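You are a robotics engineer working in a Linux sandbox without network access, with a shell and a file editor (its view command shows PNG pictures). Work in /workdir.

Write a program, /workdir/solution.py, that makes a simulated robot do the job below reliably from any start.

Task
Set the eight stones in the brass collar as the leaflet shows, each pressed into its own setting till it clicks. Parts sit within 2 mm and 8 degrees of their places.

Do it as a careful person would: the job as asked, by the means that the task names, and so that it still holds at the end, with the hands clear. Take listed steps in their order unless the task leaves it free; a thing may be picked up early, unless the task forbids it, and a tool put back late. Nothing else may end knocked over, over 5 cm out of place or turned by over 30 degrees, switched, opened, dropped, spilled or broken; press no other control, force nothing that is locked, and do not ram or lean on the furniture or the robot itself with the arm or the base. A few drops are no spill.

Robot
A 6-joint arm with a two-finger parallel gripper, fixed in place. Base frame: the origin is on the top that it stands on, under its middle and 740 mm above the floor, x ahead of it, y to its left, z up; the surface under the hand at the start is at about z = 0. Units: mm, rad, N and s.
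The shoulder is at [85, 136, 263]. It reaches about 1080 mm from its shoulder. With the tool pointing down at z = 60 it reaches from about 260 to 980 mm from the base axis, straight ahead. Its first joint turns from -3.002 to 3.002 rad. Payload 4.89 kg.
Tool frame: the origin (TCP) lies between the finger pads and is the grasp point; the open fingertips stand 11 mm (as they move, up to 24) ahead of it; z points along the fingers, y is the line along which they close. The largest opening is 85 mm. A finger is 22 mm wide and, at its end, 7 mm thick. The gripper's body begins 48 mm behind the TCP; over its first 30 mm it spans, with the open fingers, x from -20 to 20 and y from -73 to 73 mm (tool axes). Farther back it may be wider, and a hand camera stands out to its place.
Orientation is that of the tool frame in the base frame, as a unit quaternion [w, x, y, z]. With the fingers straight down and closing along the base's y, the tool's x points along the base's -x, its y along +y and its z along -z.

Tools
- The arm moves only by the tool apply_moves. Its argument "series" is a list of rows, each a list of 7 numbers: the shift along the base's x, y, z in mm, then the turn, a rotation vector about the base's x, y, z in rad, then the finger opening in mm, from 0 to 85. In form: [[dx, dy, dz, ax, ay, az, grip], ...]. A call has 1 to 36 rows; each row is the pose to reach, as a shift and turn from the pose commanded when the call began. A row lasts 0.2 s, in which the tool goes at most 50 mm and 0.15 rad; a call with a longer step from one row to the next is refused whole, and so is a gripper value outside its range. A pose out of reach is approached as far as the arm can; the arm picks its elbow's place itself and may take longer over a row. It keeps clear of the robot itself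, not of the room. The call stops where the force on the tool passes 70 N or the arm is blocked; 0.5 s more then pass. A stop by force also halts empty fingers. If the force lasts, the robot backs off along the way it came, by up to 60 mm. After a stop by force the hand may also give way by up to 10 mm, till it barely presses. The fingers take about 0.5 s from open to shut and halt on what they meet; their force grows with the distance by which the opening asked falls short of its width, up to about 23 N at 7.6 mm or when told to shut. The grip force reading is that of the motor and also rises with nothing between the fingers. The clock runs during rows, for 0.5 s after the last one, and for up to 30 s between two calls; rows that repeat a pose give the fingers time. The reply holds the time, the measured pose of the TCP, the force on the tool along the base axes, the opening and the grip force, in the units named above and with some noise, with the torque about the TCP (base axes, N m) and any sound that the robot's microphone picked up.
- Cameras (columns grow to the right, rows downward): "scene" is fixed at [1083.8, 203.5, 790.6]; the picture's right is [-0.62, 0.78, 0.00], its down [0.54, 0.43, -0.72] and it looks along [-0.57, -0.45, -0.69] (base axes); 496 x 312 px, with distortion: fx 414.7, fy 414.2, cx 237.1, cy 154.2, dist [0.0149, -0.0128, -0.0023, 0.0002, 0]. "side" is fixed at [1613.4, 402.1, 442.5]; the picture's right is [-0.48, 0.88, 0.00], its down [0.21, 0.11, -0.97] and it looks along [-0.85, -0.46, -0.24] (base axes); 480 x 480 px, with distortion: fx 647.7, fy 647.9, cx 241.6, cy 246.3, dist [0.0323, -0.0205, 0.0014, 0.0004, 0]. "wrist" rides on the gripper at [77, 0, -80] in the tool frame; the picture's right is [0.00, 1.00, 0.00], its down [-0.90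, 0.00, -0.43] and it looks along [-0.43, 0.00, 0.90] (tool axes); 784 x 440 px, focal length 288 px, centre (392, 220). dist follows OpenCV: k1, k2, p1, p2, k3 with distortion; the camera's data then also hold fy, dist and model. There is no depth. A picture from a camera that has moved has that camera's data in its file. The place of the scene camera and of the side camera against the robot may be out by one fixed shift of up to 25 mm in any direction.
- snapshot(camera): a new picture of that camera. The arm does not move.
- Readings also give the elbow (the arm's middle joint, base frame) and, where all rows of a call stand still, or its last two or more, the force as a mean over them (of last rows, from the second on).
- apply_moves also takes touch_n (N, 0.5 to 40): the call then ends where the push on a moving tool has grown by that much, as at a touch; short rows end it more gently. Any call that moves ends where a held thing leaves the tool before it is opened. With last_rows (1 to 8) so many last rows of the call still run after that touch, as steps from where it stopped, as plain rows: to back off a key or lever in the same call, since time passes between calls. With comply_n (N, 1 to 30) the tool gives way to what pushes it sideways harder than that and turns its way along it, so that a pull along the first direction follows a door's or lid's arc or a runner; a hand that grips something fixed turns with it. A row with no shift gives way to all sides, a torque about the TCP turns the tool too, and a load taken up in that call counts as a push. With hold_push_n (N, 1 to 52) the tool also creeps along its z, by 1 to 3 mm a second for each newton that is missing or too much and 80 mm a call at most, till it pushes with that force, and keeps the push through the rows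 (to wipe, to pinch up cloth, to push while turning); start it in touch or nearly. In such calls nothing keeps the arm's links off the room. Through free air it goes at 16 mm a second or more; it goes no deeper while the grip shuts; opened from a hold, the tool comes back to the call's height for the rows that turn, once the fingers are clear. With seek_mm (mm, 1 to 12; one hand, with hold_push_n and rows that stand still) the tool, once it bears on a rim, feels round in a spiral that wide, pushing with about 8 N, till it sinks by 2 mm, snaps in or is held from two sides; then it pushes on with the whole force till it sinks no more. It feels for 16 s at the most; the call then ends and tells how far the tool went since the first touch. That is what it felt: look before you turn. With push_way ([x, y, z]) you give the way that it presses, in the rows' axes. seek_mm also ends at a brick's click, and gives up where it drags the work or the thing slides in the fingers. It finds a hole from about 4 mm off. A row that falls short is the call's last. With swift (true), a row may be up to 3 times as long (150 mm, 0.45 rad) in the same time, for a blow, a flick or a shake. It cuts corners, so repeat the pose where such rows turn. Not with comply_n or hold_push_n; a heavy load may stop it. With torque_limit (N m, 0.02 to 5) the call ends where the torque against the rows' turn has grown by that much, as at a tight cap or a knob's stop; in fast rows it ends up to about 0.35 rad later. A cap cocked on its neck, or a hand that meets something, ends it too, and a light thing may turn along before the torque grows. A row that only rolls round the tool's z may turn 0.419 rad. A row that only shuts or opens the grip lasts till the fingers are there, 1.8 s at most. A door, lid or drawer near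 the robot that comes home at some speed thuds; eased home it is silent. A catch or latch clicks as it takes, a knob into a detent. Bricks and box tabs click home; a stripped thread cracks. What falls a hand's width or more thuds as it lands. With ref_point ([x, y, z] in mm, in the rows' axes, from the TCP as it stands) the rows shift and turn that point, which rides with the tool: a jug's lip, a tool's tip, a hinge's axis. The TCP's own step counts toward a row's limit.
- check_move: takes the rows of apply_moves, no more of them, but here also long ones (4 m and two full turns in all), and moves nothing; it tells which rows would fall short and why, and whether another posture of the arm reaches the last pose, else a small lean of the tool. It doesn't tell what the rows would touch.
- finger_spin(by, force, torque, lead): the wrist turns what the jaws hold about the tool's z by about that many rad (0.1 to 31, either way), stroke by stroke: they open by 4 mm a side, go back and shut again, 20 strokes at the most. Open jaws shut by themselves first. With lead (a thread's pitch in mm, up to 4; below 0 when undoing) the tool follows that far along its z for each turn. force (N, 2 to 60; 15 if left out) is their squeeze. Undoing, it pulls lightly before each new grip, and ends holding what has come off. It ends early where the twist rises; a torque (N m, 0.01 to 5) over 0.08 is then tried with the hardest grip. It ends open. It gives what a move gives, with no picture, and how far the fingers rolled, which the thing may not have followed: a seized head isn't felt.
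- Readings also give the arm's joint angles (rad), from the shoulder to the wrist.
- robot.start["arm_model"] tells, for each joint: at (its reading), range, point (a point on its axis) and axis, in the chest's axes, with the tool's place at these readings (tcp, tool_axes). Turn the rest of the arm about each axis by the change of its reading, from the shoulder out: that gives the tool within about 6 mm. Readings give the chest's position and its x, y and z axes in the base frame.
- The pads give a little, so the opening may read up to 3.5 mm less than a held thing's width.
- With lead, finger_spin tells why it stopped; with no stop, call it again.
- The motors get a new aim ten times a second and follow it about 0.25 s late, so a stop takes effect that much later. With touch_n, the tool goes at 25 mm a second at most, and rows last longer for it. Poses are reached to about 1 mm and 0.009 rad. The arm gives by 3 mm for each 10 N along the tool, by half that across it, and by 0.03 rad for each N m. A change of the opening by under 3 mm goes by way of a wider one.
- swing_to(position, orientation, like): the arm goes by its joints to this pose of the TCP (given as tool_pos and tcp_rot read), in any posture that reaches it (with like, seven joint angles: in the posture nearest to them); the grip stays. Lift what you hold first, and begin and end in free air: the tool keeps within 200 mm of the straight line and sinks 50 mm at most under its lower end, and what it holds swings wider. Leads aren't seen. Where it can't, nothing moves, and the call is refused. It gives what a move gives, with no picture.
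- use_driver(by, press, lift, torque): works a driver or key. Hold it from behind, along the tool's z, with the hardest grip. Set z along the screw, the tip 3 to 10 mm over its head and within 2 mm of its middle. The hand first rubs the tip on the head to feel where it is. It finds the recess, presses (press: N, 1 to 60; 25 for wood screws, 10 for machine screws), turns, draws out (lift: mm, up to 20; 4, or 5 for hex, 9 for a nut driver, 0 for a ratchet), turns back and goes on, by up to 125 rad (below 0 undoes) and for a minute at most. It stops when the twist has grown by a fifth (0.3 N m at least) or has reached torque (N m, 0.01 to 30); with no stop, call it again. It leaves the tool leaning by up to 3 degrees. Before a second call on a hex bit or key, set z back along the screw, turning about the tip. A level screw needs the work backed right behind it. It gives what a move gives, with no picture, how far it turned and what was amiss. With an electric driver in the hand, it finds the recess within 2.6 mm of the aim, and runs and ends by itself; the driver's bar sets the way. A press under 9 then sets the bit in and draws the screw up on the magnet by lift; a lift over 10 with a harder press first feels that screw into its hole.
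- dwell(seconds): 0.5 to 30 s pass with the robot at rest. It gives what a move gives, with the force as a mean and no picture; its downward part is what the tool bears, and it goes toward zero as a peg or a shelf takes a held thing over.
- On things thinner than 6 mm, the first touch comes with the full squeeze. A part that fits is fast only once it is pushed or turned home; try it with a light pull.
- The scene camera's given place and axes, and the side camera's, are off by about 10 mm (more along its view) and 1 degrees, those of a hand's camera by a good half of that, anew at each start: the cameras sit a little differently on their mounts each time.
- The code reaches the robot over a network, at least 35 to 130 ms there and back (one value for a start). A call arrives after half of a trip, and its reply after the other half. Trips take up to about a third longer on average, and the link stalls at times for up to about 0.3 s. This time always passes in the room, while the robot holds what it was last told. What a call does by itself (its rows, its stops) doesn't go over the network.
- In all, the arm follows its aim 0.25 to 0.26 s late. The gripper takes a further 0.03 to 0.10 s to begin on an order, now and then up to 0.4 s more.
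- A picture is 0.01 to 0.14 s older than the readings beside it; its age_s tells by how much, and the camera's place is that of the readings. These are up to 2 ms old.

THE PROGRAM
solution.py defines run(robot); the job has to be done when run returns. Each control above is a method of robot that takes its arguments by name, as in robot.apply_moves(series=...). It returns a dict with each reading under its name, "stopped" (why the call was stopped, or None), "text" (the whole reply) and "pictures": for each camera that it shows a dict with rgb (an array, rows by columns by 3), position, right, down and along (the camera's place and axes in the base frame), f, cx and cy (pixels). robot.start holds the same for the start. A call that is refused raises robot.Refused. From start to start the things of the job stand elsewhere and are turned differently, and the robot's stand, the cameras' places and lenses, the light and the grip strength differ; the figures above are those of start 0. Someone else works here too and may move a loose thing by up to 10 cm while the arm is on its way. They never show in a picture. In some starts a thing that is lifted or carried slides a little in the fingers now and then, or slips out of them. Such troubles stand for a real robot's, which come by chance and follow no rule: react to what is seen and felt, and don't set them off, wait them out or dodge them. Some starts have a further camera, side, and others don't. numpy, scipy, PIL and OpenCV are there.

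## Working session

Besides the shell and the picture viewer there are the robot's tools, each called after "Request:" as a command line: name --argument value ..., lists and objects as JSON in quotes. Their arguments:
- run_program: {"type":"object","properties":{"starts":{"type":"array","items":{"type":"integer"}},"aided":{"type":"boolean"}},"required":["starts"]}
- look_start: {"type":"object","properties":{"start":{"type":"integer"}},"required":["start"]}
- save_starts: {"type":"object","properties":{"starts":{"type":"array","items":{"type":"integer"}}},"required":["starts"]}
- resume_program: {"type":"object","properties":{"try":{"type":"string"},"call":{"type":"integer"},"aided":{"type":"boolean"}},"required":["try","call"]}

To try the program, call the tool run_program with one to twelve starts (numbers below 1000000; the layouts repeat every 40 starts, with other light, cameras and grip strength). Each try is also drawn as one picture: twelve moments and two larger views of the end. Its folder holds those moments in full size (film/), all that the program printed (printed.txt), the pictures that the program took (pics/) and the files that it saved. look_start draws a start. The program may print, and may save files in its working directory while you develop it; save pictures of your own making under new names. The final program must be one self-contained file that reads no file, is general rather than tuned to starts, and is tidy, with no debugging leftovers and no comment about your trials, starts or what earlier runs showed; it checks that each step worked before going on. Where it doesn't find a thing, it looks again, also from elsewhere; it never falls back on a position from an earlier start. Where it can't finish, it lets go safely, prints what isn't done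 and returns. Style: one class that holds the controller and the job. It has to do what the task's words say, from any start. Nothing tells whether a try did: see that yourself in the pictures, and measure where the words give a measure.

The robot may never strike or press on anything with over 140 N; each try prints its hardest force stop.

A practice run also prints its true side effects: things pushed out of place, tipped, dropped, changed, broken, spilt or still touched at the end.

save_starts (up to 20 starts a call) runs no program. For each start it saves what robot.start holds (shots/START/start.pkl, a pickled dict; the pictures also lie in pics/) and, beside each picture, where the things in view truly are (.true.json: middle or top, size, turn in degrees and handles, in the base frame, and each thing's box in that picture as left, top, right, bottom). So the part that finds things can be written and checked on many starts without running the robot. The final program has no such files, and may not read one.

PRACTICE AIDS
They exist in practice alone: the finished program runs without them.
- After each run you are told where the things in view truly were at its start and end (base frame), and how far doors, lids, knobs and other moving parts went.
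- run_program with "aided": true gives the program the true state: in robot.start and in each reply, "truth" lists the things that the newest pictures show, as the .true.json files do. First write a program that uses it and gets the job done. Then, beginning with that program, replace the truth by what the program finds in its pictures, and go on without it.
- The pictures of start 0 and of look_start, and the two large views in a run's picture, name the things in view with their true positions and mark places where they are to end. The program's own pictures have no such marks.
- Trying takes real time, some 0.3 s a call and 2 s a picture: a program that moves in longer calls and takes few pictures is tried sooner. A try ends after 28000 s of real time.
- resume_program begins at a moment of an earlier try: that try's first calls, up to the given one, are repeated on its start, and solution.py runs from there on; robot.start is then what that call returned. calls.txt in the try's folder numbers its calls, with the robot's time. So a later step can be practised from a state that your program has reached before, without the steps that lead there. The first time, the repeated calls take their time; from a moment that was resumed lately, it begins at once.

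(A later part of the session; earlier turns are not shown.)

```bash
cd /workdir; sed -n 1,380p src/c_job.py
```

```text
# ---------------------------------------------------------------------------------- the job

GRIP_HEIGHT = 4.0     # fingertips over a held stone's underside: they just clear the bezel when it is home
CARRY_Z = 38.0        # lowest point of the hand and its load on the way
ARM_Z = 45.0          # lowest point of the arm behind the hand
MARGIN = 8.0          # kept between the arm and the furniture
PUSH = 28.0           # by which a stone is pushed out of a tight place
MAP_SPAN, MAP_STEP = 60, 0.5
LEANS = (0, 0.15, -0.15, 0.3, -0.3, 0.45, -0.45, 0.6, -0.6, 0.72, -0.72, 0.84, 0.95)
TRIES = 15            # for each stone

# Where along the collar to look, from how far, after how many quarter turns, with what lean and how far upward.
CALIBRATION_VIEWS = [(200, 385, 0, 0.3, 0.1), (-170, 385, 0, 0.3, 0.1), (-80, 180, 0, 0, 0.15), (80, 180, 0, 0, 0.15),
                     (0, 200, 0, 0.5, 0.15), (0, 200, 0, 0, -0.3), (0, 150, 1, 0, 0.15), (80, 180, 2, 0, 0.15),
                     (-80, 180, 2, 0, 0.15)]


class CollarSetter:
    """Drives the arm and does the job. A step that fails raises RuntimeError and is tried again."""

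    def __init__(self, robot):
        self.robot = robot
        self.bias = np.zeros(3)     # from the tool's readings to the places given with the pictures
        self.mount = np.eye(4)      # error of the hand camera's given pose
        self.clicks = 0             # stones heard to snap in, less those heard to pop out
        self.board = self.collar = self.leaflet = self.held = None
        self.leaflet_half = LEAFLET_HALF
        self.spots = []             # where loose stones were seen
        self.bad_grasps, self.nudged = [], False
        self.tries = {kind: TRIES * len(stone.places) for kind, stone in STONES.items()}
        self.settings = [SimpleNamespace(kind=kind, place=place, done=False, pressed=False)
                         for kind, stone in STONES.items() for place in stone.places]
        self.read(robot.start)
        self.aim, self.grip = self.tool.copy(), min(self.opening, 85.0)

    # ------------------------------------------------------------------------------ moving

    def listen(self, reply):
        heard = str(reply.get("heard", ""))
        self.clicks += heard.count("snap") - heard.count("pop")
        return reply

    def read(self, reply):
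        self.listen(reply)
        w, x, y, z = reply["tcp_rot"]
        self.tool = frame(reply["tool_pos"] + self.bias, Rotation.from_quat([x, y, z, w]).as_rotvec())
        self.opening = reply["opening"]
        self.force = np.array(reply.get("mean force", reply["force"]))

    def rows(self, poses):
        rows, last = [], np.zeros(3)
        for pose in poses:
            turn = turn_between(self.aim, pose)
            last = min(turn, turn - 2 * np.pi * unit(turn), key=lambda other: norm(other - last))
            rows.append([float(v) for v in (*(pose[:3, 3] - self.aim[:3, 3]), *last, self.grip)])
        return rows

    def follow(self, poses, **options):
        """Goes through the poses. Returns whether a touch that was asked for ended the move."""
        for first in range(0, len(poses), 21):
            part = poses[first:first + 21]
            reply = self.robot.apply_moves(series=self.rows(part), **options)
            self.read(reply)
            stop = reply["stopped"] or ""
            if "as much as was asked" in stop:
                way = unit(part[-1][:3, 3] - self.aim[:3, 3])
                self.aim = frame(way * (way @ (self.tool - self.aim)[:3, 3])) @ self.aim
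                return True
            if stop or "out of reach" in reply["text"]:
                self.aim = self.tool.copy()
                raise RuntimeError(stop.split(";")[0] or "the arm fell short of its aim")
            self.aim = part[-1]
        return False

    def move(self, goal, pace=40.0, **options):
        return self.follow(path_between(self.aim, goal, pace=pace), **options)

        self.grip = float(min(opening, 85))
        self.follow([self.aim] * 3)

    def steer(self, goal, drop=0.0, gain=0.6):
        """One small step: down by drop, and sideways by a part of what the readings lack to the goal."""
        error = (goal - self.tool)[:2, 3]
        self.follow([frame((*(error * gain * (norm(error) > 0.3)), -drop)) @ self.aim])

    def settle(self, goal, within, tries=4):
        """Corrects the aim until the tool reads as being at the goal."""
        for _ in range(tries):
            error = (goal - self.tool)[:3, 3]
            if (np.abs(error) < within).all():
                return
            self.follow([frame(0.7 * error) @ self.aim])

    def clearance(self, tool):
        """Least distance from the arm and the hand to what stands about; far below zero out of reach."""
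        arm = posture(tool)
        if arm is None:
            return -1e3
        spheres = np.vstack([np.c_[apply(tool, HAND_SPHERES[:, :3]), HAND_SPHERES[:, 3]], arm[1]])
        centres = spheres[:, :3]
        distances = [centres[:, 2] - np.r_[[10] * len(HAND_SPHERES), [ARM_Z] * len(arm[1])],
                     box_distance(centres, *STAND_PLATE), box_distance(centres, *STAND_FOOT)]
        if self.board is not None:
            points = apply(inv(self.board), centres)
            x, y, z = apply(inv(self.leaflet), centres).T
            distances += [box_distance(points, (-BOARD_HALF[0], -BOARD_HALF[1], 0), (*BOARD_HALF, WALL_Z)),
                          np.maximum(points[:, 1] - PEGBOARD_Y, z - PEGBOARD_Z),
                          np.maximum(points[:, 1] - PACKS_Y, z - PACKS_Z),
                          np.max([np.abs(x) - self.leaflet_half, z - LEAFLET_HEIGHT,
                                  y * np.cos(LEAFLET_LEAN) + z * np.sin(LEAFLET_LEAN)], 0)]
        return (np.min(distances, 0) - spheres[:, 3]).min()

    def lowest(self, tool):
        points = finger_hulls(self.grip)[0] * (1, 0, 1)
        if self.held:
            points = np.vstack([points, apply(self.held.pose, STONES[self.held.kind].solid)])
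        return apply(tool, points)[:, 2].min()

    def route(self, goal, then=None):
        """The legs up, across and down to the goal that are clear and in reach, or None."""
        if min(self.clearance(pose) for pose in (goal, goal if then is None else then)) < MARGIN:
            return None
        pace = 30.0 if self.held else 45.0
        need = min(MARGIN, self.clearance(self.aim) - 1)
        asked = 0
        for rise, arc in product((1, 15, 60, 140, 280), (False, True)):
            start, end = (raised(pose, max(0, CARRY_Z + rise - self.lowest(pose))) for pose in (self.aim, goal))
            across = path_between(start, end, arc, pace)
            legs = [leg for leg, needed in ((path_between(self.aim, start, pace=pace), start[2, 3] > self.aim[2, 3]),
                                            (across, True), (path_between(end, goal, pace=pace), end[2, 3] > goal[2, 3]))
                    if needed]
            poses = sum(legs, [])
            if min(map(self.lowest, across)) < CARRY_Z or any(self.clearance(pose) < need for pose in poses):
                continue
            if np.abs(np.diff([posture(pose)[0] for pose in poses + [goal]], axis=0)).max() > 1:
                continue
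            rows = self.rows(poses + ([] if then is None else [then]))
            if "fall short" not in self.robot.check_move(series=rows[::-1][::len(rows) // 36 + 1][::-1])["text"]:
                return legs
            asked += 1
            if asked == 3:
                break
        return None

    def travel(self, goal, then=None, grip=None):
        """Goes to the goal if there is a way there and on to the pose then; tells whether there is."""
        legs = self.route(goal, then)
        for leg in legs or []:
            if grip is not None and self.lowest(self.aim) >= CARRY_Z:
                self.grip = grip
            self.follow(leg)
        if legs and grip is not None and abs(self.opening - grip) > 1.5:
            self.set_grip(grip)
        return legs is not None

    # ------------------------------------------------------------------------------ looking

    def picture(self, camera):
        return self.listen(self.robot.snapshot(camera=camera))["pictures"][camera]

    def look(self):
        self.follow([self.aim])
        view = make_view(self.picture("wrist"), self.mount, self.opening)
        drift = (view.tool - self.tool)[:3, 3]
        self.bias, self.aim, self.tool = self.bias + drift, frame(drift) @ self.aim, view.tool
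        return view

    def look_at(self, point, distance, yaw=None, lean=0.0, above=0.3):
        """Takes a picture with the point so far off and by an angle above the middle, or None."""
        yaw = yaw_of(self.aim @ TOOL_DOWN) if yaw is None else yaw
        options = product(np.arange(-5, 7) * np.pi / 6, (0, 0.25, -0.25, 0.5, -0.5), (1, 1.25))
        for turn, more, farther in sorted(options, key=lambda o: abs(o[0]) + 5 * abs(o[1]) + 6 * o[2]):
            tool = tool_pose((0, 0, 0), yaw + turn, lean + more)
            camera = tool @ CAMERA @ self.mount
            eye = point - camera[:3, :3] @ (0, -np.sin(above), np.cos(above)) * distance * farther
            tool[:3, 3] = eye - camera[:3, 3]
            if (self.lowest(tool) > CARRY_Z and box_distance(np.linspace(point, eye, 20), *STAND_PLATE).min() > 10
                    and self.travel(tool, grip=85.0)):
                return self.look()
        return None

    def fixed_views(self):
        return [make_view(self.picture(name)) for name in ("scene", "side") if name in self.robot.start["pictures"]]

    def assume_board(self, board):
        """Until the leaflet is measured, all the room behind the board counts as taken."""
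        self.board, self.collar = board, raised(board, SEAT_Z)
        self.leaflet, self.leaflet_half = board @ frame((0, -115, 0)), 380.0

    def find_board(self):
        """Finds the board roughly, from other places if need be, and returns a view of it from above."""
        yaws = np.radians(np.arange(0, 360, 6))
        views = [make_view(picture) for picture in self.robot.start["pictures"].values()]
        for bearing in (0.0, -0.7, 0.7, -1.4, 1.4, None):
            guesses = sorted((match_board(view, (0, 0), 800, yaws, 5) for view in views), key=lambda g: -g[0])
            for score, guess in guesses:
                if score < 0.42:
                    break
                self.assume_board(guess)
                view = self.look_at(apply(guess, (0, 40, SEAT_Z)), 330, yaw_of(guess) - np.pi / 2, 0.2, 0.25)
                score, board = match_board(view, guess[:2, 3], 100, yaws, 3) if view else (0, None)
                if score > 0.45:
                    self.assume_board(board)
                    return view
            self.board = None
            if bearing is not None:
                self.move(raised(self.aim, max(0, PEGBOARD_Z + 50 - self.aim[2, 3])))
                self.travel(tool_pose(apply(spun(bearing), (480, 0, PEGBOARD_Z + 50)), bearing, 0.3), grip=85.0)
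                views = [self.look()] + self.fixed_views()
        raise RuntimeError("the collar's board is not in sight")

    def calibrate(self, first):
        """Fits the hand camera's mount and the collar's pose to views from several sides, and returns these."""
        views, found, x, guess = [], [], np.zeros(10), self.collar

        def collar(x):
            return guess @ level(*x[6:])

        def residual(x):
            return np.concatenate([misfit(view, apply(collar(x), points), edges, normals, view.given @ frame(x[:3], x[3:6]))
                                   for view, (points, edges, normals) in zip(views, found)])

        sigma = np.r_[[8] * 3, [0.012] * 3, 30, 30, 0.3, 0.2]
        for step in [None] + CALIBRATION_VIEWS:
            view = first
            if step:
                aside, distance, quarters, lean, above = step
                view = self.look_at(apply(self.collar, (aside, 40, 0)), distance,
                                    yaw_of(self.collar) + (quarters - 1) * np.pi / 2, lean, above)
            if view is None:
                continue
            score, board = match_board(view, self.collar[:2, 3], 30, yaw_of(self.collar) + np.arange(-4, 5) * 0.025, 2)
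            if score < 0.35:
                continue
            seen = self.fit_collar(view, raised(board, SEAT_Z), (5, 5, 15, 0.05), (8, 5, 3))
            views.append(view)
            found.append(collar_edges(view, seen, 2, view.hand))
            x = robust_fit(residual, x, sigma, 10)
            self.mount, self.collar = frame(x[:3], x[3:6]), collar(x)
        for view in views:
            view.camera = view.given @ self.mount
        found[:] = [collar_edges(view, self.collar, 2, view.hand) for view in views]
        if len(views) < 6:
            raise RuntimeError("the collar was seen from too few sides")
        x = robust_fit(residual, x, sigma)
        if np.median(np.abs(residual(x))) > 0.5:
            raise RuntimeError("the views of the collar disagree")
        self.mount, self.collar = frame(x[:3], x[3:6]), collar(x)
        self.assume_board(raised(self.collar, -SEAT_Z))
        return views

    def seat(self, setting):
        return self.collar @ frame((*setting.place, 0))

    def set_solids(self):
        return [apply(self.seat(setting), STONES[setting.kind].solid) for setting in self.settings if setting.done]

    def fit_collar(self, view, collar, sigma, reaches, solids=()):
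        hidden = view.hand | cover(view, [*self.set_solids(), *solids], 3)
        x = np.zeros(4)
        for reach in reaches:
            points, edges, normals = collar_edges(view, collar @ level(*x), reach, hidden)
            x = robust_fit(lambda x: misfit(view, apply(collar @ level(*x), points), edges, normals), x, sigma)
        return collar @ level(*x)

    def track_collar(self, view, solids=()):
        """The collar lies loose on its board and shifts a little when it is touched."""
        self.collar = self.fit_collar(view, self.collar, (1.5, 1.5, 0.01, 0.015), (5, 3, 2), solids)

    def patches(self, view, kind):
        """Loose stones of a kind that a view seems to show."""
        hidden = view.hand | cover(view, [apply(self.leaflet, leaflet_card(self.leaflet_half)), *self.set_solids()], 3)
        found = []
        for place, trust in colour_patches(view, kind, hidden):
            x, y, _ = apply(inv(self.board), place)
            near = view.tool is None or norm(place - view.camera[:3, 3]) < 700
            if abs(x) < 650 and PACKS_Y < y < 450 and near:
                found.append(SimpleNamespace(kind=kind, place=place, trust=trust))
        return found

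    def note(self, kind, place, trust=1.0):
        self.forget(kind, place, 25)
        self.spots.append(SimpleNamespace(kind=kind, place=place, trust=trust))

    def note_stones(self, view, kinds=STONES):
        for kind in kinds:
            for patch in sorted(self.patches(view, kind), key=lambda patch: patch.trust):
                self.note(kind, patch.place, patch.trust)

    def forget(self, kind, place, radius):
        self.spots = [spot for spot in self.spots if spot.kind != kind or norm((spot.place - place)[:2]) > radius]

    def survey(self, places, distance):
        """Looks down on these places of the board's frame and returns the views."""
        yaw = yaw_of(self.board) - np.pi / 2
        places = sorted((apply(self.board, (x, y, 0)) for x, y in places), key=lambda p: norm(p - self.aim[:3, 3]))
        views = (self.look_at(place, distance, yaw, 0.3, 0.1) for place in places)
        return [view for view in views if view]

    def find_leaflet_and_stones(self, views):
        for places in ([], [(0, -40)], [(-120, -60), (120, -60)]):
            views += self.survey(places, 400)
            contrast, leaflet = match_leaflet(views, self.board)
            if contrast > 0.25:
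                self.leaflet, self.leaflet_half = leaflet, LEAFLET_HALF + 5
                break
        for view in views:
            self.note_stones(view)

    def look_aslant(self, place, top_view, lean=0.0):
        """A further view of a stone, from a side on which nothing stands before it."""
        floor = self.heights(place[None, :2])[0]
        wedge = np.vstack([ellipse(r, r)[18:31] for r in (11, 14, 17, 21, 25)])
        now, rims = yaw_of(self.aim @ TOOL_DOWN), rim_mask(top_view) & ~stone_mask(top_view)

        def hindrance(turn):
            points = apply(level(*place[:2], TRAY_RIM_Z, now + turn), wedge)
            height = np.maximum(self.heights(points), TRAY_RIM_Z * carve([top_view], [rims], [top_view.hand], points))
            return np.maximum(height - floor, 0).mean() + 0.2 * abs(turn)

        turn = min(np.arange(-5, 7) * np.pi / 6, key=hindrance)
        return self.look_at(place + (0, 0, floor), 185, now + turn, lean, -0.3)

    def measure(self, kind, place, top_view):
        """Measures a stone that a view from above shows at this place. None if it cannot be seen from the side."""
        views = [top_view, self.look_aslant(place, top_view)]
        if views[1] is None:
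            return None
        pose, _ = measure_stone(kind, views, place)
        place = apply(pose, (0, 0, STONE_HEIGHT / 2))
        floors = self.floors(place)
        if tilt_of(pose) > 0.2 or underside(kind, pose) > 1.8:
            low = self.look_aslant(place * (1, 1, 0) + (0, 0, STONE_HEIGHT / 2), top_view, -0.35)
            pose = which_way_up(kind, views + [low] * bool(low), pose, floors)
        pose, quality = refit_stone(kind, views, pose, floors)
        return SimpleNamespace(kind=kind, pose=pose, quality=quality, views=views, floors=floors)

    def inspect(self, kind, place):
        """Looks closely where a stone was seen, and follows it if it has been moved. None if there is none."""
        yaw = None
        for _ in range(4):
            view = self.look_at(place, 165, yaw)
            self.forget(kind, place, 30)
            patches = [patch for patch in self.patches(view, kind) if norm(patch.place - place) < 170] if view else []
            if not patches:
                break
            patch = max(patches, key=lambda patch: min(patch.trust, 0.4) - 1e-3 * norm(patch.place - place))
            centred, place = norm(patch.place - place) < 25, patch.place
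            if centred and (stone := self.measure(kind, place, view)):
                if stone.quality > (0.4 if patch.trust > 0.55 else 0.55) - 0.15 * (yaw is not None):
                    self.note(kind, place)
                    return stone
                if patch.trust < 0.4:
                    break
                yaw = yaw_of(self.aim @ TOOL_DOWN) + 1
        return None

    def locate(self, kind):
        """Finds a loose stone of this kind: where one was seen, else by looking over the whole table."""
        rough = [(-170, 20), (200, 20)]
        close = list(product((-330, -110, 110, 330), (-110, 150)))
        for search in (list, lambda: self.survey(rough, 400), self.fixed_views, lambda: self.survey(close, 260)):
            for view in search():
                self.note_stones(view, [kind])
            for _ in range(6):
                spots = [spot for spot in self.spots if spot.kind == kind]
                if not spots:
                    break
                best = max(spots, key=lambda spot: min(spot.trust, 0.4) - 1e-4 * norm(spot.place - self.aim[:3, 3]))
                if stone := self.inspect(kind, best.place):
                    return stone
        self.tries[kind] -= TRIES // 2
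        raise RuntimeError(f"no loose {kind} stone is in sight")

    # ------------------------------------------------------------------------------ planning

    def heights(self, places):
        """Height of the board, the collar and the stones in it at these places."""
        points = apply(inv(self.collar), places[..., :2])
```

```bash
cd /workdir; sed -n 380,740p src/c_job.py
```

```text
        points = apply(inv(self.collar), places[..., :2])
        height = look_up(BOARD, BOARD_STEP, points)[..., 0]
        for setting in self.settings:
            if setting.done:
                outline = STONES[setting.kind].outline
                sides = unit(np.roll(outline, -1, 0) - outline)[:, ::-1] * (1, -1)
                inside = ((points[..., :2] - setting.place) @ sides.T <= (outline * sides).sum(1) + 0.5).all(-1)
                height = np.where(inside, SEAT_Z + STONE_HEIGHT, height)
        return height

    def floors(self, place):
        """The heights on which a stone at this place could lie."""
        heights = np.unique(self.heights(grid(6, 2) + place[:2]))
        return np.r_[heights, [TRAY_Z] * (0 in heights), [SEAT_Z] * np.isclose(heights, BEZEL_Z).any().item()]

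    def clutter(self, places, stone):
        """Height of what stands round a loose stone: the leaflet, and the rims and stones that its views show."""
        solid = apply(stone.pose, STONES[stone.kind].solid)
        floor = solid[:, 2].min()
        board = apply(self.board, list(product(*[(-half, half) for half in BOARD_HALF], (0, WALL_Z))))
        own = [view.hand | cover(view, [solid], 3) for view in stone.views]
        rims = carve(stone.views, map(rim_mask, stone.views),
                     [hidden | cover(view, [board], 2) for view, hidden in zip(stone.views, own)],
                     apply(frame((0, 0, TRAY_RIM_Z - 1)), places))
        others = carve(stone.views, map(stone_mask, stone.views), own, apply(frame((0, 0, floor + 6)), places))
        x, y, _ = np.moveaxis(apply(inv(self.leaflet), places), 2, 0)
        card = (np.abs(x) < self.leaflet_half) * (4 - y) / np.tan(LEAFLET_LEAN)
        return np.max([card, tidy_mask(rims, 0, 2) * TRAY_RIM_Z, floor + tidy_mask(others, 0, 4) * STONE_HEIGHT], 0)

    def ground(self, centre, stone=None):
        """Height maps round a place, each grown sideways by a margin."""
        places = grid(MAP_SPAN, MAP_STEP) + centre[:2]
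        height = np.maximum(self.heights(places), self.clutter(places, stone) if stone else 0).astype(np.float32)
        maps = {margin: cv2.dilate(height, disc(margin / MAP_STEP)) for margin in (0.5, 1.5, 3.0)}
        return SimpleNamespace(centre=centre[:2], maps=maps)

    @staticmethod
    def room(ground, points, dip=0.0):
        """The widest margin by which these points of the fingers clear the ground; 0 if they do not."""
        return max([margin for margin, heights in ground.maps.items()
                    if (points[:, 2] + dip > look_up(heights, MAP_STEP, points[:, :2] - ground.centre)).all()], default=0)

    def free_settings(self, kind):
        return [(setting, self.ground(self.seat(setting)[:3, 3])) for setting in self.settings
                if setting.kind == kind and not setting.done]

    def placings(self, kind, held, width, settings):
        """Ways to bring a stone so held into a free setting, as (cost, setting, turn, opening), best first."""
        stone, ways = STONES[kind], []
        for (setting, ground), k in product(settings, range(stone.symmetry)):
            turn = spun(2 * np.pi * k / stone.symmetry)
            tool = self.seat(setting) @ turn @ inv(held)
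            if self.clearance(tool) < MARGIN or abs(posture(tool)[0][5]) > 2.9:
                continue
            for gap in (5.0, 3.0, 1.8):
                margin = self.room(ground, apply(tool, finger_points(width, width + 2 * gap)), 1.5)
                if margin:
                    inward = unit(apply(self.collar, (0, 20, 0)) - self.seat(setting)[:3, 3]) @ tool[:3, 0]
                    ways.append((1 - inward + (5 - gap) + (3 - margin), setting, turn, width + 2 * gap))
                    break
        return sorted(ways, key=lambda way: way[0])

    def fit_fingers(self, ground, tool, width, shift):
        """The best of the small changes to a grasp that make room for the fingers."""
        options = []
        for along, higher in product((0, 3.5, -3.5, 7, -7), (0, 1.7, 3.3)):
            if abs(shift + along) > 9:
                continue
            moved = tool @ frame((shift + along, 0, -higher))
            failed = sum(gap_between(moved, bad) < 12 and norm(turn_between(moved, bad)) < 0.35 for bad in self.bad_grasps)
            for gap in (4, 2.5, 1.5):
                margin = self.room(ground, apply(moved, finger_points(width, width + 2 * gap)))
                cost = (0.5 * abs(along) + 4 * higher + 1.2 * (4 - gap) + 1.5 * (3 - margin)
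                        + 6 * (margin < 1) + 30 * (margin == 0) + 10 * failed)
                options.append(SimpleNamespace(tool=moved, opening=width + 2 * gap, cost=cost, cramped=margin == 0))
                if cost == 0:
                    return options[-1]
        return min(options, key=lambda option: option.cost)

    def grasps(self, stone):
        """Ways to grip a stone. With one that is ready it can go straight into a setting."""
        model, options = STONES[stone.kind], []
        ground, settings = self.ground(stone.pose[:3, 3], stone), self.free_settings(stone.kind)
        bottom = underside(stone.kind, stone.pose)
        for grip in model.grips:
            girdle = stone.pose @ grip.pose
            if abs(girdle[2, 1]) > 0.25:
                continue
            plumb = np.arctan2(-girdle[2, 0], -girdle[2, 2])
            back = frame((0, 0, np.clip(girdle[2, 3] - bottom - GRIP_HEIGHT, 0.5, 5) - tip_ahead(grip.width)))
            ways = []
            if grip.square and tilt_of(stone.pose) < 0.02:
                ways = self.placings(stone.kind, inv(grip.pose @ back), grip.width, settings)
            for lean in LEANS:
                tool = girdle @ frame(turn=(0, plumb + lean, 0)) @ back
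                if self.clearance(tool) < MARGIN - 8:
                    continue
                grasp = self.fit_fingers(ground, tool, grip.width, np.clip(25 * lean, -8.5, 8.5))
                grasp.grip, grasp.ready = grip, bool(ways) and lean == 0
                askew = (plumb + lean + 2) % (2 * np.pi) - 2
                grasp.cost += ((ways[0][0] if grasp.ready else 12) + 2 * (not grip.square) + 10 * grip.skew
                               + 6 * abs(lean) + 15 * max(askew - 0.85, -0.6 - askew, 0) + 20 * abs(girdle[2, 1])
                               + 0.8 * grip.depth * (abs(plumb) > 2.5) + 0.5 * norm(turn_between(self.aim, tool)))
                if self.clearance(grasp.tool) >= MARGIN:
                    options.append(grasp)
        return options

    def pushes(self, stone):
        """Ways to push a stone toward free floor, as (cost, the tool's pose behind it, direction)."""
        solid, floor = apply(stone.pose, STONES[stone.kind].solid), underside(stone.kind, stone.pose)
        middle, options = np.r_[solid[:, :2].mean(0), floor], []
        ground = self.ground(middle, stone)
        free = cv2.distanceTransform((ground.maps[0.5] < floor + 1.5).astype(np.uint8), cv2.DIST_L2, 5) * MAP_STEP
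        for bearing, quarters, lean, height in product(np.arange(24) * np.pi / 12, range(4), LEANS, (3.5, 7.5)):
            way = apply(spun(bearing), (1, 0, 0))
            if norm(middle) < 380 and way @ unit(middle) < 0:
                continue
            tool = tool_pose((0, 0, 0), bearing + quarters * np.pi / 2, lean)
            fingers = apply(tool, finger_points(0, 0))
            tips = fingers[fingers[:, 2] < fingers[:, 2].min() + STONE_HEIGHT - height]
            behind = ((solid - middle) @ way).min() - ((tips - tips.mean(0)) @ way).max() - 2.5
            tool[:3, 3] = middle + behind * way - (*tips.mean(0)[:2], tips[:, 2].min() - height)
            if (self.room(ground, fingers + tool[:3, 3])
                    and min(self.clearance(tool), self.clearance(frame(PUSH * way) @ tool)) >= MARGIN):
                ahead = look_up(free, MAP_STEP, np.outer((0.2, 0.6, 1), PUSH * way)).clip(0, 35).sum()
                homeward = way @ unit(self.board[:3, 3] - middle)
                options.append((height + 10 * abs(lean) + 3 * (quarters % 2 == 0) - ahead - 8 * homeward, tool, way))
        return options

    # ------------------------------------------------------------------------------ handling

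    def approach(self, stone):
        """Brings the open fingers over a stone and measures it from there. Returns the grasp, if there is one."""
        def below(grasp):
            return gap_between(grasp.tool, self.aim) < 9 and norm(turn_between(self.aim, grasp.tool)) < 0.15

        for loyalty in (0, 5, 15, 100):
            for grasp in sorted(self.grasps(stone), key=lambda grasp: grasp.cost - loyalty * below(grasp))[:40]:
                if loyalty and below(grasp):
                    return grasp
                if self.travel(raised(grasp.tool, 24), grasp.tool, grasp.opening + 6):
                    break
            else:
                break
            stone.views.append(self.look())
            stone.pose, quality = refit_stone(stone.kind, stone.views, stone.pose, stone.floors)
            if quality < 0.2:
                self.note_stones(stone.views[-1], [stone.kind])
                raise RuntimeError(f"the {stone.kind} stone is no longer where it was")
        return None

    def pick(self, stone, grasp):
        self.bad_grasps.append(grasp.tool)
        self.grip = grasp.opening
        over = raised(grasp.tool, 13)
        self.move(over)
        self.settle(over, (0.6, 0.6, 1.5))
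        self.move(raised(self.aim, grasp.tool[2, 3] - self.tool[2, 3] + 0.5), pace=4, touch_n=4)
        if self.tool[2, 3] > grasp.tool[2, 3] + 2.5:
            raise RuntimeError(f"the fingers met something beside the {stone.kind} stone")
        self.settle(grasp.tool, (1.2, 1.2, 0.45))
        before = self.tool
        self.set_grip(0)
        narrowest = min(grip.width for grip in STONES[stone.kind].grips)
        if not narrowest - 3.5 < self.opening < grasp.grip.width + 3 or self.tool[2, 3] > before[2, 3] + 1.5:
            raise RuntimeError(f"the grip on the {stone.kind} stone failed")
        pose = inv(grasp.tool) @ stone.pose
        pose[[0, 2], 3] = (inv(self.tool) @ stone.pose)[[0, 2], 3]
        self.held = SimpleNamespace(kind=stone.kind, pose=pose, width=grasp.grip.width)
        self.forget(stone.kind, stone.pose[:3, 3], 20)
        self.move(raised(self.aim, 12), pace=6)
        self.bad_grasps = []

    def nudge(self, stone):
        """Pushes a stone that cannot be gripped into the open, with the shut fingertips."""
        for _, tool, way in sorted(self.pushes(stone), key=lambda push: push[0])[:40]:
            if self.travel(raised(tool, 18), tool, 0.0):
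                break
        else:
            raise RuntimeError(f"the {stone.kind} stone is out of reach")
        self.settle(raised(tool, 18), (0.8, 0.8, 1.5))
        self.move(raised(self.aim, tool[2, 3] - self.tool[2, 3]), pace=4, touch_n=4)
        self.move(frame(PUSH * way) @ self.aim, pace=4, touch_n=4)
        self.note(stone.kind, stone.pose[:3, 3] + 0.8 * PUSH * way)
        self.move(frame((0, 0, 18) - 3 * way) @ self.aim, pace=6)

    def let_go(self, opening):
        """Opens the fingers and lifts them off the stone."""
        held, self.held = self.held, None
        self.note(held.kind, apply(self.tool @ held.pose, (0, 0, STONE_HEIGHT / 2)))
        self.set_grip(opening)
        self.move(raised(self.aim, 16), pace=6)

    def put_aside(self):
        """Lays the held stone on the neck form to be gripped afresh: upright if the arm can, else on its side."""
        held = self.held
        places = [apply(self.board, (x, -45, NECK_Z)) for x in (0, 32, -32)]
        place = max(places, key=lambda p: min([norm((spot.place - p)[:2]) for spot in self.spots] + [45]))
        askew = (np.arctan2(held.pose[0, 2], -held.pose[2, 2]) + 2) % (2 * np.pi) - 2
        rests = askew - np.array([0, 1, -1, 2]) * np.pi / 2
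        leans = sorted([*LEANS, *rests.clip(min(LEANS), max(LEANS))],
                       key=lambda lean: (np.abs(lean - rests) + (0, 0.3, 0.3, 0.5)).min())
        yaw = yaw_of(self.aim @ TOOL_DOWN)
        for lean, turn in product(leans, sorted(np.arange(-11, 13) * np.pi / 12, key=abs)):
            tool = tool_pose((0, 0, 0), yaw + turn, lean)
            middle = apply(tool @ held.pose, (0, 0, STONE_HEIGHT / 2))
            tool[:3, 3] = place - (*middle[:2], self.lowest(tool))
            if self.travel(raised(tool, 10), tool):
                self.move(raised(self.aim, -16), pace=3, touch_n=3)
                return self.let_go(max(self.opening, held.width) + 10)
        raise RuntimeError("there is no way to the neck form")

    def check_hold(self, view):
        """Measures the held stone again; tells whether it still sits in the fingers as it was gripped."""
        held, sigma = self.held, (2, 1, 0.01, 1e-3, 1e-3, 0.05)
        pose, quality = fit_stone(held.kind, [view], view.tool @ held.pose, sigma, (6, 3, 2), view.tool)
        pose = inv(view.tool) @ pose
        moved = norm((pose - held.pose)[:3, 3])
        held.pose = pose
        return quality > 0.35 and moved < 1.5

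    def insert(self):
        """Lowers the held stone into a setting and lets go. Returns the setting, or None if it still holds it."""
        held = self.held
        for _, setting, turn, opening in self.placings(held.kind, held.pose, held.width, self.free_settings(held.kind)):
            home = self.seat(setting) @ turn @ inv(held.pose)
            if self.travel(raised(home, 9), home):
                break
        else:
            return None
        for _ in range(2):
            view = self.look()
            if not self.check_hold(view):
                return None
            self.track_collar(view, [apply(view.tool @ held.pose, STONES[held.kind].solid)])
            home = self.seat(setting) @ turn @ inv(held.pose)
            self.move(raised(home, 6.5))
            self.settle(raised(home, 6.5), (0.5, 0.5, 1.5), 2)
            clicks = self.clicks
            while self.clicks <= clicks and self.force[2] < 4.5 and self.aim[2, 3] > home[2, 3] - 4:
                self.steer(home, 1.0, 0.5 * (self.tool[2, 3] > home[2, 3] + 2))
            setting.done = self.clicks > clicks
            if setting.done or self.tool[2, 3] < home[2, 3] + 2.2:
                self.let_go(opening)
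                return setting
            self.move(raised(self.aim, home[2, 3] + 9 - self.aim[2, 3]), pace=4)
        return None

    def press(self, setting):
        """Presses on a stone with the shut fingers. It is set if it clicks, or has clicked and is still down."""
        top = apply(self.seat(setting), (0, 0, STONE_HEIGHT + tip_ahead(0)))
        yaw = yaw_of(self.aim @ TOOL_DOWN)
        for tool in (tool_pose(top, yaw + turn) for turn in (0, 0.8, -0.8, 1.6, -1.6, np.pi)):
            if self.travel(raised(tool, 12), tool, 0.0):
                break
        else:
            raise RuntimeError(f"there is no way to press on the {setting.kind} stone")
        clicks = self.clicks
        self.move(raised(tool, 3), pace=4, touch_n=4)
        while self.clicks <= clicks and self.force[2] < 9 and self.aim[2, 3] > tool[2, 3] - 6:
            self.steer(tool, 1.0, 0.5 * (self.force[2] < 1.5))
        setting.done = self.clicks > clicks or (setting.done and abs(self.tool[2, 3] - tool[2, 3]) < 1.2)
        setting.pressed = not setting.done
        self.move(raised(self.aim, 14), pace=5)
        if not setting.done:
            self.note(setting.kind, self.seat(setting)[:3, 3])

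    def count_set(self):
        return sum(setting.done for setting in self.settings)

    def press_popped(self, last):
        """Presses the set stones, from the last one outward, until each pop has been made good by a click."""
        for setting in sorted(self.settings, key=lambda setting: norm(np.subtract(setting.place, last.place))):
            if setting.done and self.clicks < self.count_set():
                self.press(setting)
        self.clicks = self.count_set()

    def set_stone(self, kind):
        """One try at bringing a stone of this kind a step nearer to being set."""
        stone = self.locate(kind)
        setting = next((setting for setting in self.settings if setting.kind == kind and not setting.done
                        and gap_between(stone.pose, self.seat(setting)) < 2.5 and tilt_of(stone.pose) < 0.35), None)
        if setting is None or setting.pressed:
            grasp = self.approach(stone)
            stuck = grasp is None or grasp.cramped or len(self.bad_grasps) % 3 == 2
            self.nudged = grasp is None or (stuck and setting is None and not self.nudged)
            if self.nudged:
                return self.nudge(stone)
            self.pick(stone, grasp)
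            setting = self.insert() if grasp.ready else None
            if setting is None:
                return self.put_aside()
        else:
            setting.done = self.clicks > self.count_set()
        if not setting.done:
            self.press(setting)
        if not setting.done:
            raise RuntimeError(f"the {kind} stone did not click")
        self.forget(kind, self.seat(setting)[:3, 3], 20)
        self.press_popped(setting)

    def check_collar(self):
        """Looks over the collar, and presses any stone that may not be in place."""
        view = self.look_at(apply(self.collar, (0, 30, 0)), 260, above=0.2)
        for setting in self.settings:
            core = apply(self.seat(setting), STONES[setting.kind].solid * (0.8, 0.8, 0.3) + (0, 0, 8))
            shown = view and (sample(colour_cue(view, setting.kind), project(view, core)[None]) > 0).mean() > 0.4
            if setting.done and not shown:
                self.press(setting)
        self.press_popped(self.settings[-1])

    def recover(self):
        """After a step has failed: no stone in the fingers, and the fingers off whatever they touch."""
        if self.held and self.opening < 8:
            self.note(self.held.kind, self.tool[:3, 3] * (1, 1, 0))
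            self.held = None
        if not self.held and self.grip < self.opening - 5:
            self.set_grip(self.opening + 5)
        self.move(raised(self.aim, max(0, CARRY_Z + 2 - self.lowest(self.aim))), pace=10)
        if self.held:
            self.put_aside()

    def attempt(self, step, *arguments):
        """Runs a step; if it fails, says so and gets the hand free. Tells whether it worked."""
        try:
            step(*arguments)
            return True
        except (RuntimeError, self.robot.Refused) as trouble:
            print(f"Trouble: {trouble}")
        for _ in range(3):
            try:
                self.recover()
                break
            except (RuntimeError, self.robot.Refused) as trouble:
                print(f"Trouble while getting the hand free: {trouble}")
        return False

    def prepare(self):
        views = self.calibrate(self.find_board())
        self.find_leaflet_and_stones([view for view in views if view.camera[2, 3] > 280])

    def withdraw(self):
        self.move(raised(self.aim, max(0, 130 - self.aim[2, 3])))

    def missing(self):
        return [setting.kind for setting in self.settings if not setting.done]

    def run(self):
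        if any(self.attempt(self.prepare) for _ in range(3)):
            while kind := next((kind for kind in self.missing() if self.tries[kind] > 0), None):
                self.tries[kind] -= 1
                if self.attempt(self.set_stone, kind) and not self.missing():
                    self.attempt(self.check_collar)
        self.attempt(self.withdraw)
        print(f"Not set: {', '.join(self.missing())}" if self.missing() else "All eight stones are set.")


def run(robot):
    CollarSetter(robot).run()
```

```bash
cd /workdir; cat src/d_debug.py; cat dev/x_flip.py; cat dev/sm.sh; cat dev/lg.py; ls runs dev
```

```text
# ---- development only
import time, pickle, functools, traceback
np.set_printoptions(suppress=True, linewidth=220, precision=2)
LOG = []
def P(T): return f"[{T[0,3]:.1f} {T[1,3]:.1f} {T[2,3]:.1f} yaw {np.degrees(yaw_of(T)):.1f} tilt {np.degrees(tilt_of(T)):.1f}]"
_fit, _refit, _measure, _way, FITS, TRUTH = fit_stone, refit_stone, measure_stone, which_way_up, [], [None]
def true_of(kind, pose):
    c = apply(pose, (0, 0, 6.5)); ts = [t for t in TRUTH[0] or [] if kind in t['name']]
    if not ts: return ''
    t = min(ts, key=lambda t: norm(np.array(t['centre']) - c))
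    return f"| err {(c - t['centre']).round(1)} tilt {t['tilt']}" + (' WRONG' if abs(t['tilt'] - np.degrees(tilt_of(pose))) > 25 else '')
def fit_stone(kind, views, pose, sigma, *a, **k):
    r = _fit(kind, views, pose, sigma, *a, **k); FITS.append(r); return r
def refit_stone(kind, views, pose, floors):
    n = len(FITS); r = _refit(kind, views, pose, floors); LOG[-1]['fit'] = (kind, r[0])
    print(f"      refit {kind} n={len(views)} {P(r[0])} q {FITS[-1][1]:.2f} (free z {underside(kind, FITS[n][0]):.1f} tilt {np.degrees(tilt_of(FITS[n][0])):.0f} q {FITS[n][1]:.2f}) {true_of(kind, r[0])}"); return r
def measure_stone(kind, views, place):
    FITS.clear(); t0 = time.process_time(); r = _measure(kind, views, place)
    print(f"      MEASURE {kind} tilt {np.degrees(tilt_of(r[0])):.0f} q {r[1]:.2f} {time.process_time()-t0:.1f}s"); return r
def which_way_up(kind, views, pose, floors):
    FITS.clear(); r = _way(kind, views, pose, floors); k = len(FITS) // 2; LOG[-1]['way'] = (kind, pose, floors)
    print("      WAY", floors, *[f"[tilt {np.degrees(tilt_of(f[0][0])):.0f} z {underside(kind, f[0][0]):.1f} q {np.array([q for _, q in f[1:-1]])}]" for f in (FITS[:k], FITS[k:])]); return r
class Dbg(CollarSetter):
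    t = 0; n = 0; truth = None
    def listen(self, reply):
        self.t = reply.get('t', self.t); self.truth = TRUTH[0] = reply.get('truth', self.truth)
        if reply.get('heard') or reply.get('stopped'): print(f"   t={self.t} heard {reply.get('heard')} stop {(reply.get('stopped') or '')[:60]} z {reply['tool_pos'][2]} F {reply['force']} op {reply['opening']}")
        return super().listen(reply)
    def look(self):
        v = super().look(); self.n += 1
        LOG.append(dict(t=self.t, rgb=cv2.imencode('.png', v.rgb.astype(np.uint8))[1], given=v.given, lens=v.lens, opening=self.opening, mount=self.mount, collar=self.collar, board=self.board, leaflet=self.leaflet, caller=traceback.extract_stack()[-2].name + '/' + traceback.extract_stack()[-3].name,
                        held=self.held and (self.held.kind, self.held.pose.copy()), done=[s.done for s in self.settings], truth=self.truth, bias=self.bias))
        print(f"    look #{self.n-1} t={self.t} {LOG[-1]['caller']} tool {self.tool[:3,3]}")
        return v
    def steer(self, goal, *a):
        super().steer(goal, *a); print(f"        steer off {(self.tool-goal)[:3,3]} aim {(self.aim-goal)[:3,3]} F {self.force}")
    def calibrate(self, v):
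        r = super().calibrate(v); print(len(r), 'mount', self.mount[:3,3], turn_between(np.eye(4), self.mount)*1000, 'collar', P(self.collar)); return r
    def find_leaflet_and_stones(self, v):
        super().find_leaflet_and_stones(v); print('leaflet', P(self.leaflet), self.leaflet_half, P(inv(self.board)@self.leaflet), [(s.kind, s.place[:2].round().tolist(), round(float(s.trust),2)) for s in self.spots])
    def track_collar(self, v, *a):
        old = self.collar; super().track_collar(v, *a); print(f"      collar {P(self.collar)} moved", [ (apply(self.collar,p)-apply(old,p))[:2].round(1).tolist() for p in ((0,70),(70,-5),(-70,-5))])
    def grasps(self, stone):
        t0 = time.process_time(); r = super().grasps(stone)
        if r: g = min(r, key=lambda g: g.cost); print(f"      grasps {len(r)} best cost {g.cost:.1f} ready {g.ready} open {g.opening-g.grip.width:.1f} lean {np.degrees(np.pi-tilt_of(g.tool)):.0f} {time.process_time()-t0:.1f}s")
        return r
    def ground(self, centre, stone=None):
        g = super().ground(centre, stone)
        if stone: LOG[-1]['ground'] = (g.centre, g.maps[0.5].astype(np.float16), stone.kind, stone.pose)
        return g
    def pick(self, stone, g):
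        print(f"   t={self.t} PICK cost {g.cost:.1f} ready {g.ready} cramped {g.cramped} lean {np.degrees(np.pi-tilt_of(g.tool)):.0f} tilt {np.degrees(tilt_of(stone.pose)):.0f}")
        try: super().pick(stone, g)
        except RuntimeError: print(f"      pick failed: op {self.opening} width {g.grip.width:.1f} off {(self.tool-g.tool)[:3,3]}"); raise
        print(f"   t={self.t} held {self.held.pose[:3,3]} op {self.opening} width {self.held.width:.1f}")
    def check_hold(self, v):
        old = self.held.pose; r = super().check_hold(v); print(f"      HOLD {self.held.kind} {r} moved {(self.held.pose-old)[:3,3]} turn {np.degrees(turn_between(old, self.held.pose)[2]):.1f} q {FITS[-1][1]:.2f}"); return r
    def press(self, s):
        super().press(s); print(f"   t={self.t} PRESS {s.kind} -> {s.done}")
    def nudge(self, s):
        print(f"   t={self.t} NUDGE"); super().nudge(s)
    def put_aside(self):
        print(f"   t={self.t} ASIDE"); super().put_aside(); print(f"      aside lean {np.degrees(np.pi-tilt_of(self.tool)):.0f}")
    def set_stone(self, kind):
        print(f"== t={self.t} {kind} clicks {self.clicks}"); super().set_stone(kind)
class Quiet:
    """keeps the tool's reply short: the details go to a file"""
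    def __init__(self): self.f = open('detail.txt', 'w')
    def __call__(self, *a):
        text = ' '.join(str(x) for x in a); self.f.write(text + chr(10)); self.f.flush()
        if text.startswith(('END', 'All eight', 'Not set')): _print(text[:110])
_print, CLASS = print, [Dbg]
def run(robot):
    global print
    print = Quiet()
    cm = robot.check_move
    def check_move(**k):
        r = cm(**k)
        if 'fall short' in r['text']: print('        CHECK', r['text'][:230].replace(chr(10), ' '))
        return r
    try: robot.check_move = check_move
    except Exception as e: print('no hook', e)
    d = CLASS[0](robot)
    try: d.run()
    finally:
        print('END t', d.t, 'clicks', d.clicks, 'looks', d.n)
        for k in range(0, len(LOG), 60): pickle.dump(LOG[k:k+60], open(f'log{k//60:02}.pkl', 'wb'))

class Flip(Dbg):
    """turns one stone of each kind face down on the neck form before the job goes on"""
    invert = False; seen = ()
    def twin(self, s): return SimpleNamespace(**{**vars(s), 'pose': s.pose @ TURNED_OVER}) if self.invert else s
    def grasps(self, s): return super().grasps(self.twin(s))
    def pick(self, s, g): return super().pick(self.twin(s), g)
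    def set_stone(self, kind):
        if kind not in self.seen:
            self.seen += (kind,)
            for k in range(4):
                print('== FLIP', kind, k)
                s = self.locate(kind)
                if tilt_of(s.pose) > 2.8: break
                self.invert = k > 0
                try: self.pick(s, self.approach(s))
                finally: self.invert = False
                self.put_aside()
                self.spots = [p for p in self.spots if p.kind != kind or p is self.spots[-1]]
        super().set_stone(kind)
    def missing(self):
        return [k for k in STONES if not any(s.done for s in self.settings if s.kind == k)]
CLASS[0] = Flip
#!/bin/sh
# summary of a run
grep -v "steer\|look #\|grasps \|CHECK" $1/detail.txt | cut -c1-${2:-150}
"""helpers to view logged looks"""
import pickle, sys, glob, numpy as np, cv2
exec(open('/workdir/src/a_model.py').read()+open('/workdir/src/b_vision.py').read()+open('/workdir/src/c_job.py').read())
def load(run):
    d = sorted(glob.glob(f'/workdir/runs/{run}*'))[0]
    return sum((pickle.load(open(f,'rb')) for f in sorted(glob.glob(d+'/log*.pkl'))), [])
def view_of(e):
    g = e['given']
    pic = dict(rgb=e['rgb'] if e['rgb'].ndim==3 else cv2.imdecode(e['rgb'],1), f=e['lens'][0,0], cx=e['lens'][0,2], cy=e['lens'][1,2], position=g[:3,3], right=g[:3,0], down=g[:3,1], along=g[:3,2])
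    return make_view(pic, e['mount'], e['opening'])
def crop(v, point, half=60, z=4, marks=()):
    c = project(v, np.array(point,float)[None])[0]
    M = np.array([[z,0,half*z-z*c[0]],[0,z,half*z-z*c[1]]])
    im = cv2.warpAffine(v.rgb.astype(np.uint8), M, (2*half*z,2*half*z), flags=cv2.INTER_CUBIC)
    for pts,col in marks:
        for p in pts:
            q = (p-c)*z+half*z
            cv2.circle(im,(int(round(q[0])),int(round(q[1]))),1,col,-1)
    return im
def outline_px(v, kind, pose):
    w,_ = silhouette(v, apply(pose, STONES[kind].solid))
    return project(v, apply(pose, w@STONES[kind].solid))
def sheet(ims, cols, path, labels=None):
    ims=[i.copy() for i in ims]
    if labels:
        for i,l in zip(ims,labels): cv2.putText(i,str(l),(4,16),0,0.55,(255,255,255),2); cv2.putText(i,str(l),(4,16),0,0.55,(0,0,0),1)
    while len(ims)%cols: ims.append(np.zeros_like(ims[0]))
    cv2.imwrite(path, np.vstack([np.hstack(ims[i:i+cols]) for i in range(0,len(ims),cols)])[...,::-1])
dev:
a_model_v1.py
b_vision_v1.py
ba0.pkl
ba0.py
ba1.py
base.py
c_job_v1.py
cal.pkl
col1.py
exp2.py
exp3.py
exp4.py
g2.py
geo.py
lg.py
m0.png
m1.png
m2.png
m3.png
mont.py
o.png
o1.png
outline.py
p_back.png
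p_front.png
p_neck.png
p_side.png
r1.py
r2.py
r3.py
r4.py
show.py
sm.sh
st1.py
st2.py
stats.py
t1.py
t2.py
t3.py
t4.py
t5.py
t6.py
t7.py
t8.py
u1.py
u2.py
u3.py
u4.py
u5.py
u6.py
u7.py
u8.py
v0.py
x_blk.py
x_cal.py
x_flip.py

runs:
002_start1
004_start0
005_start0
006_start10
007_start10
008_start0
009_start0
010_start0
011_start0
012_start0
013_start0
013_start13
014_start12
014_start29
014_start38
014_start5
015_start0
015_start13
015_start30
015_start31
016_start30
017_start2
017_start7
```

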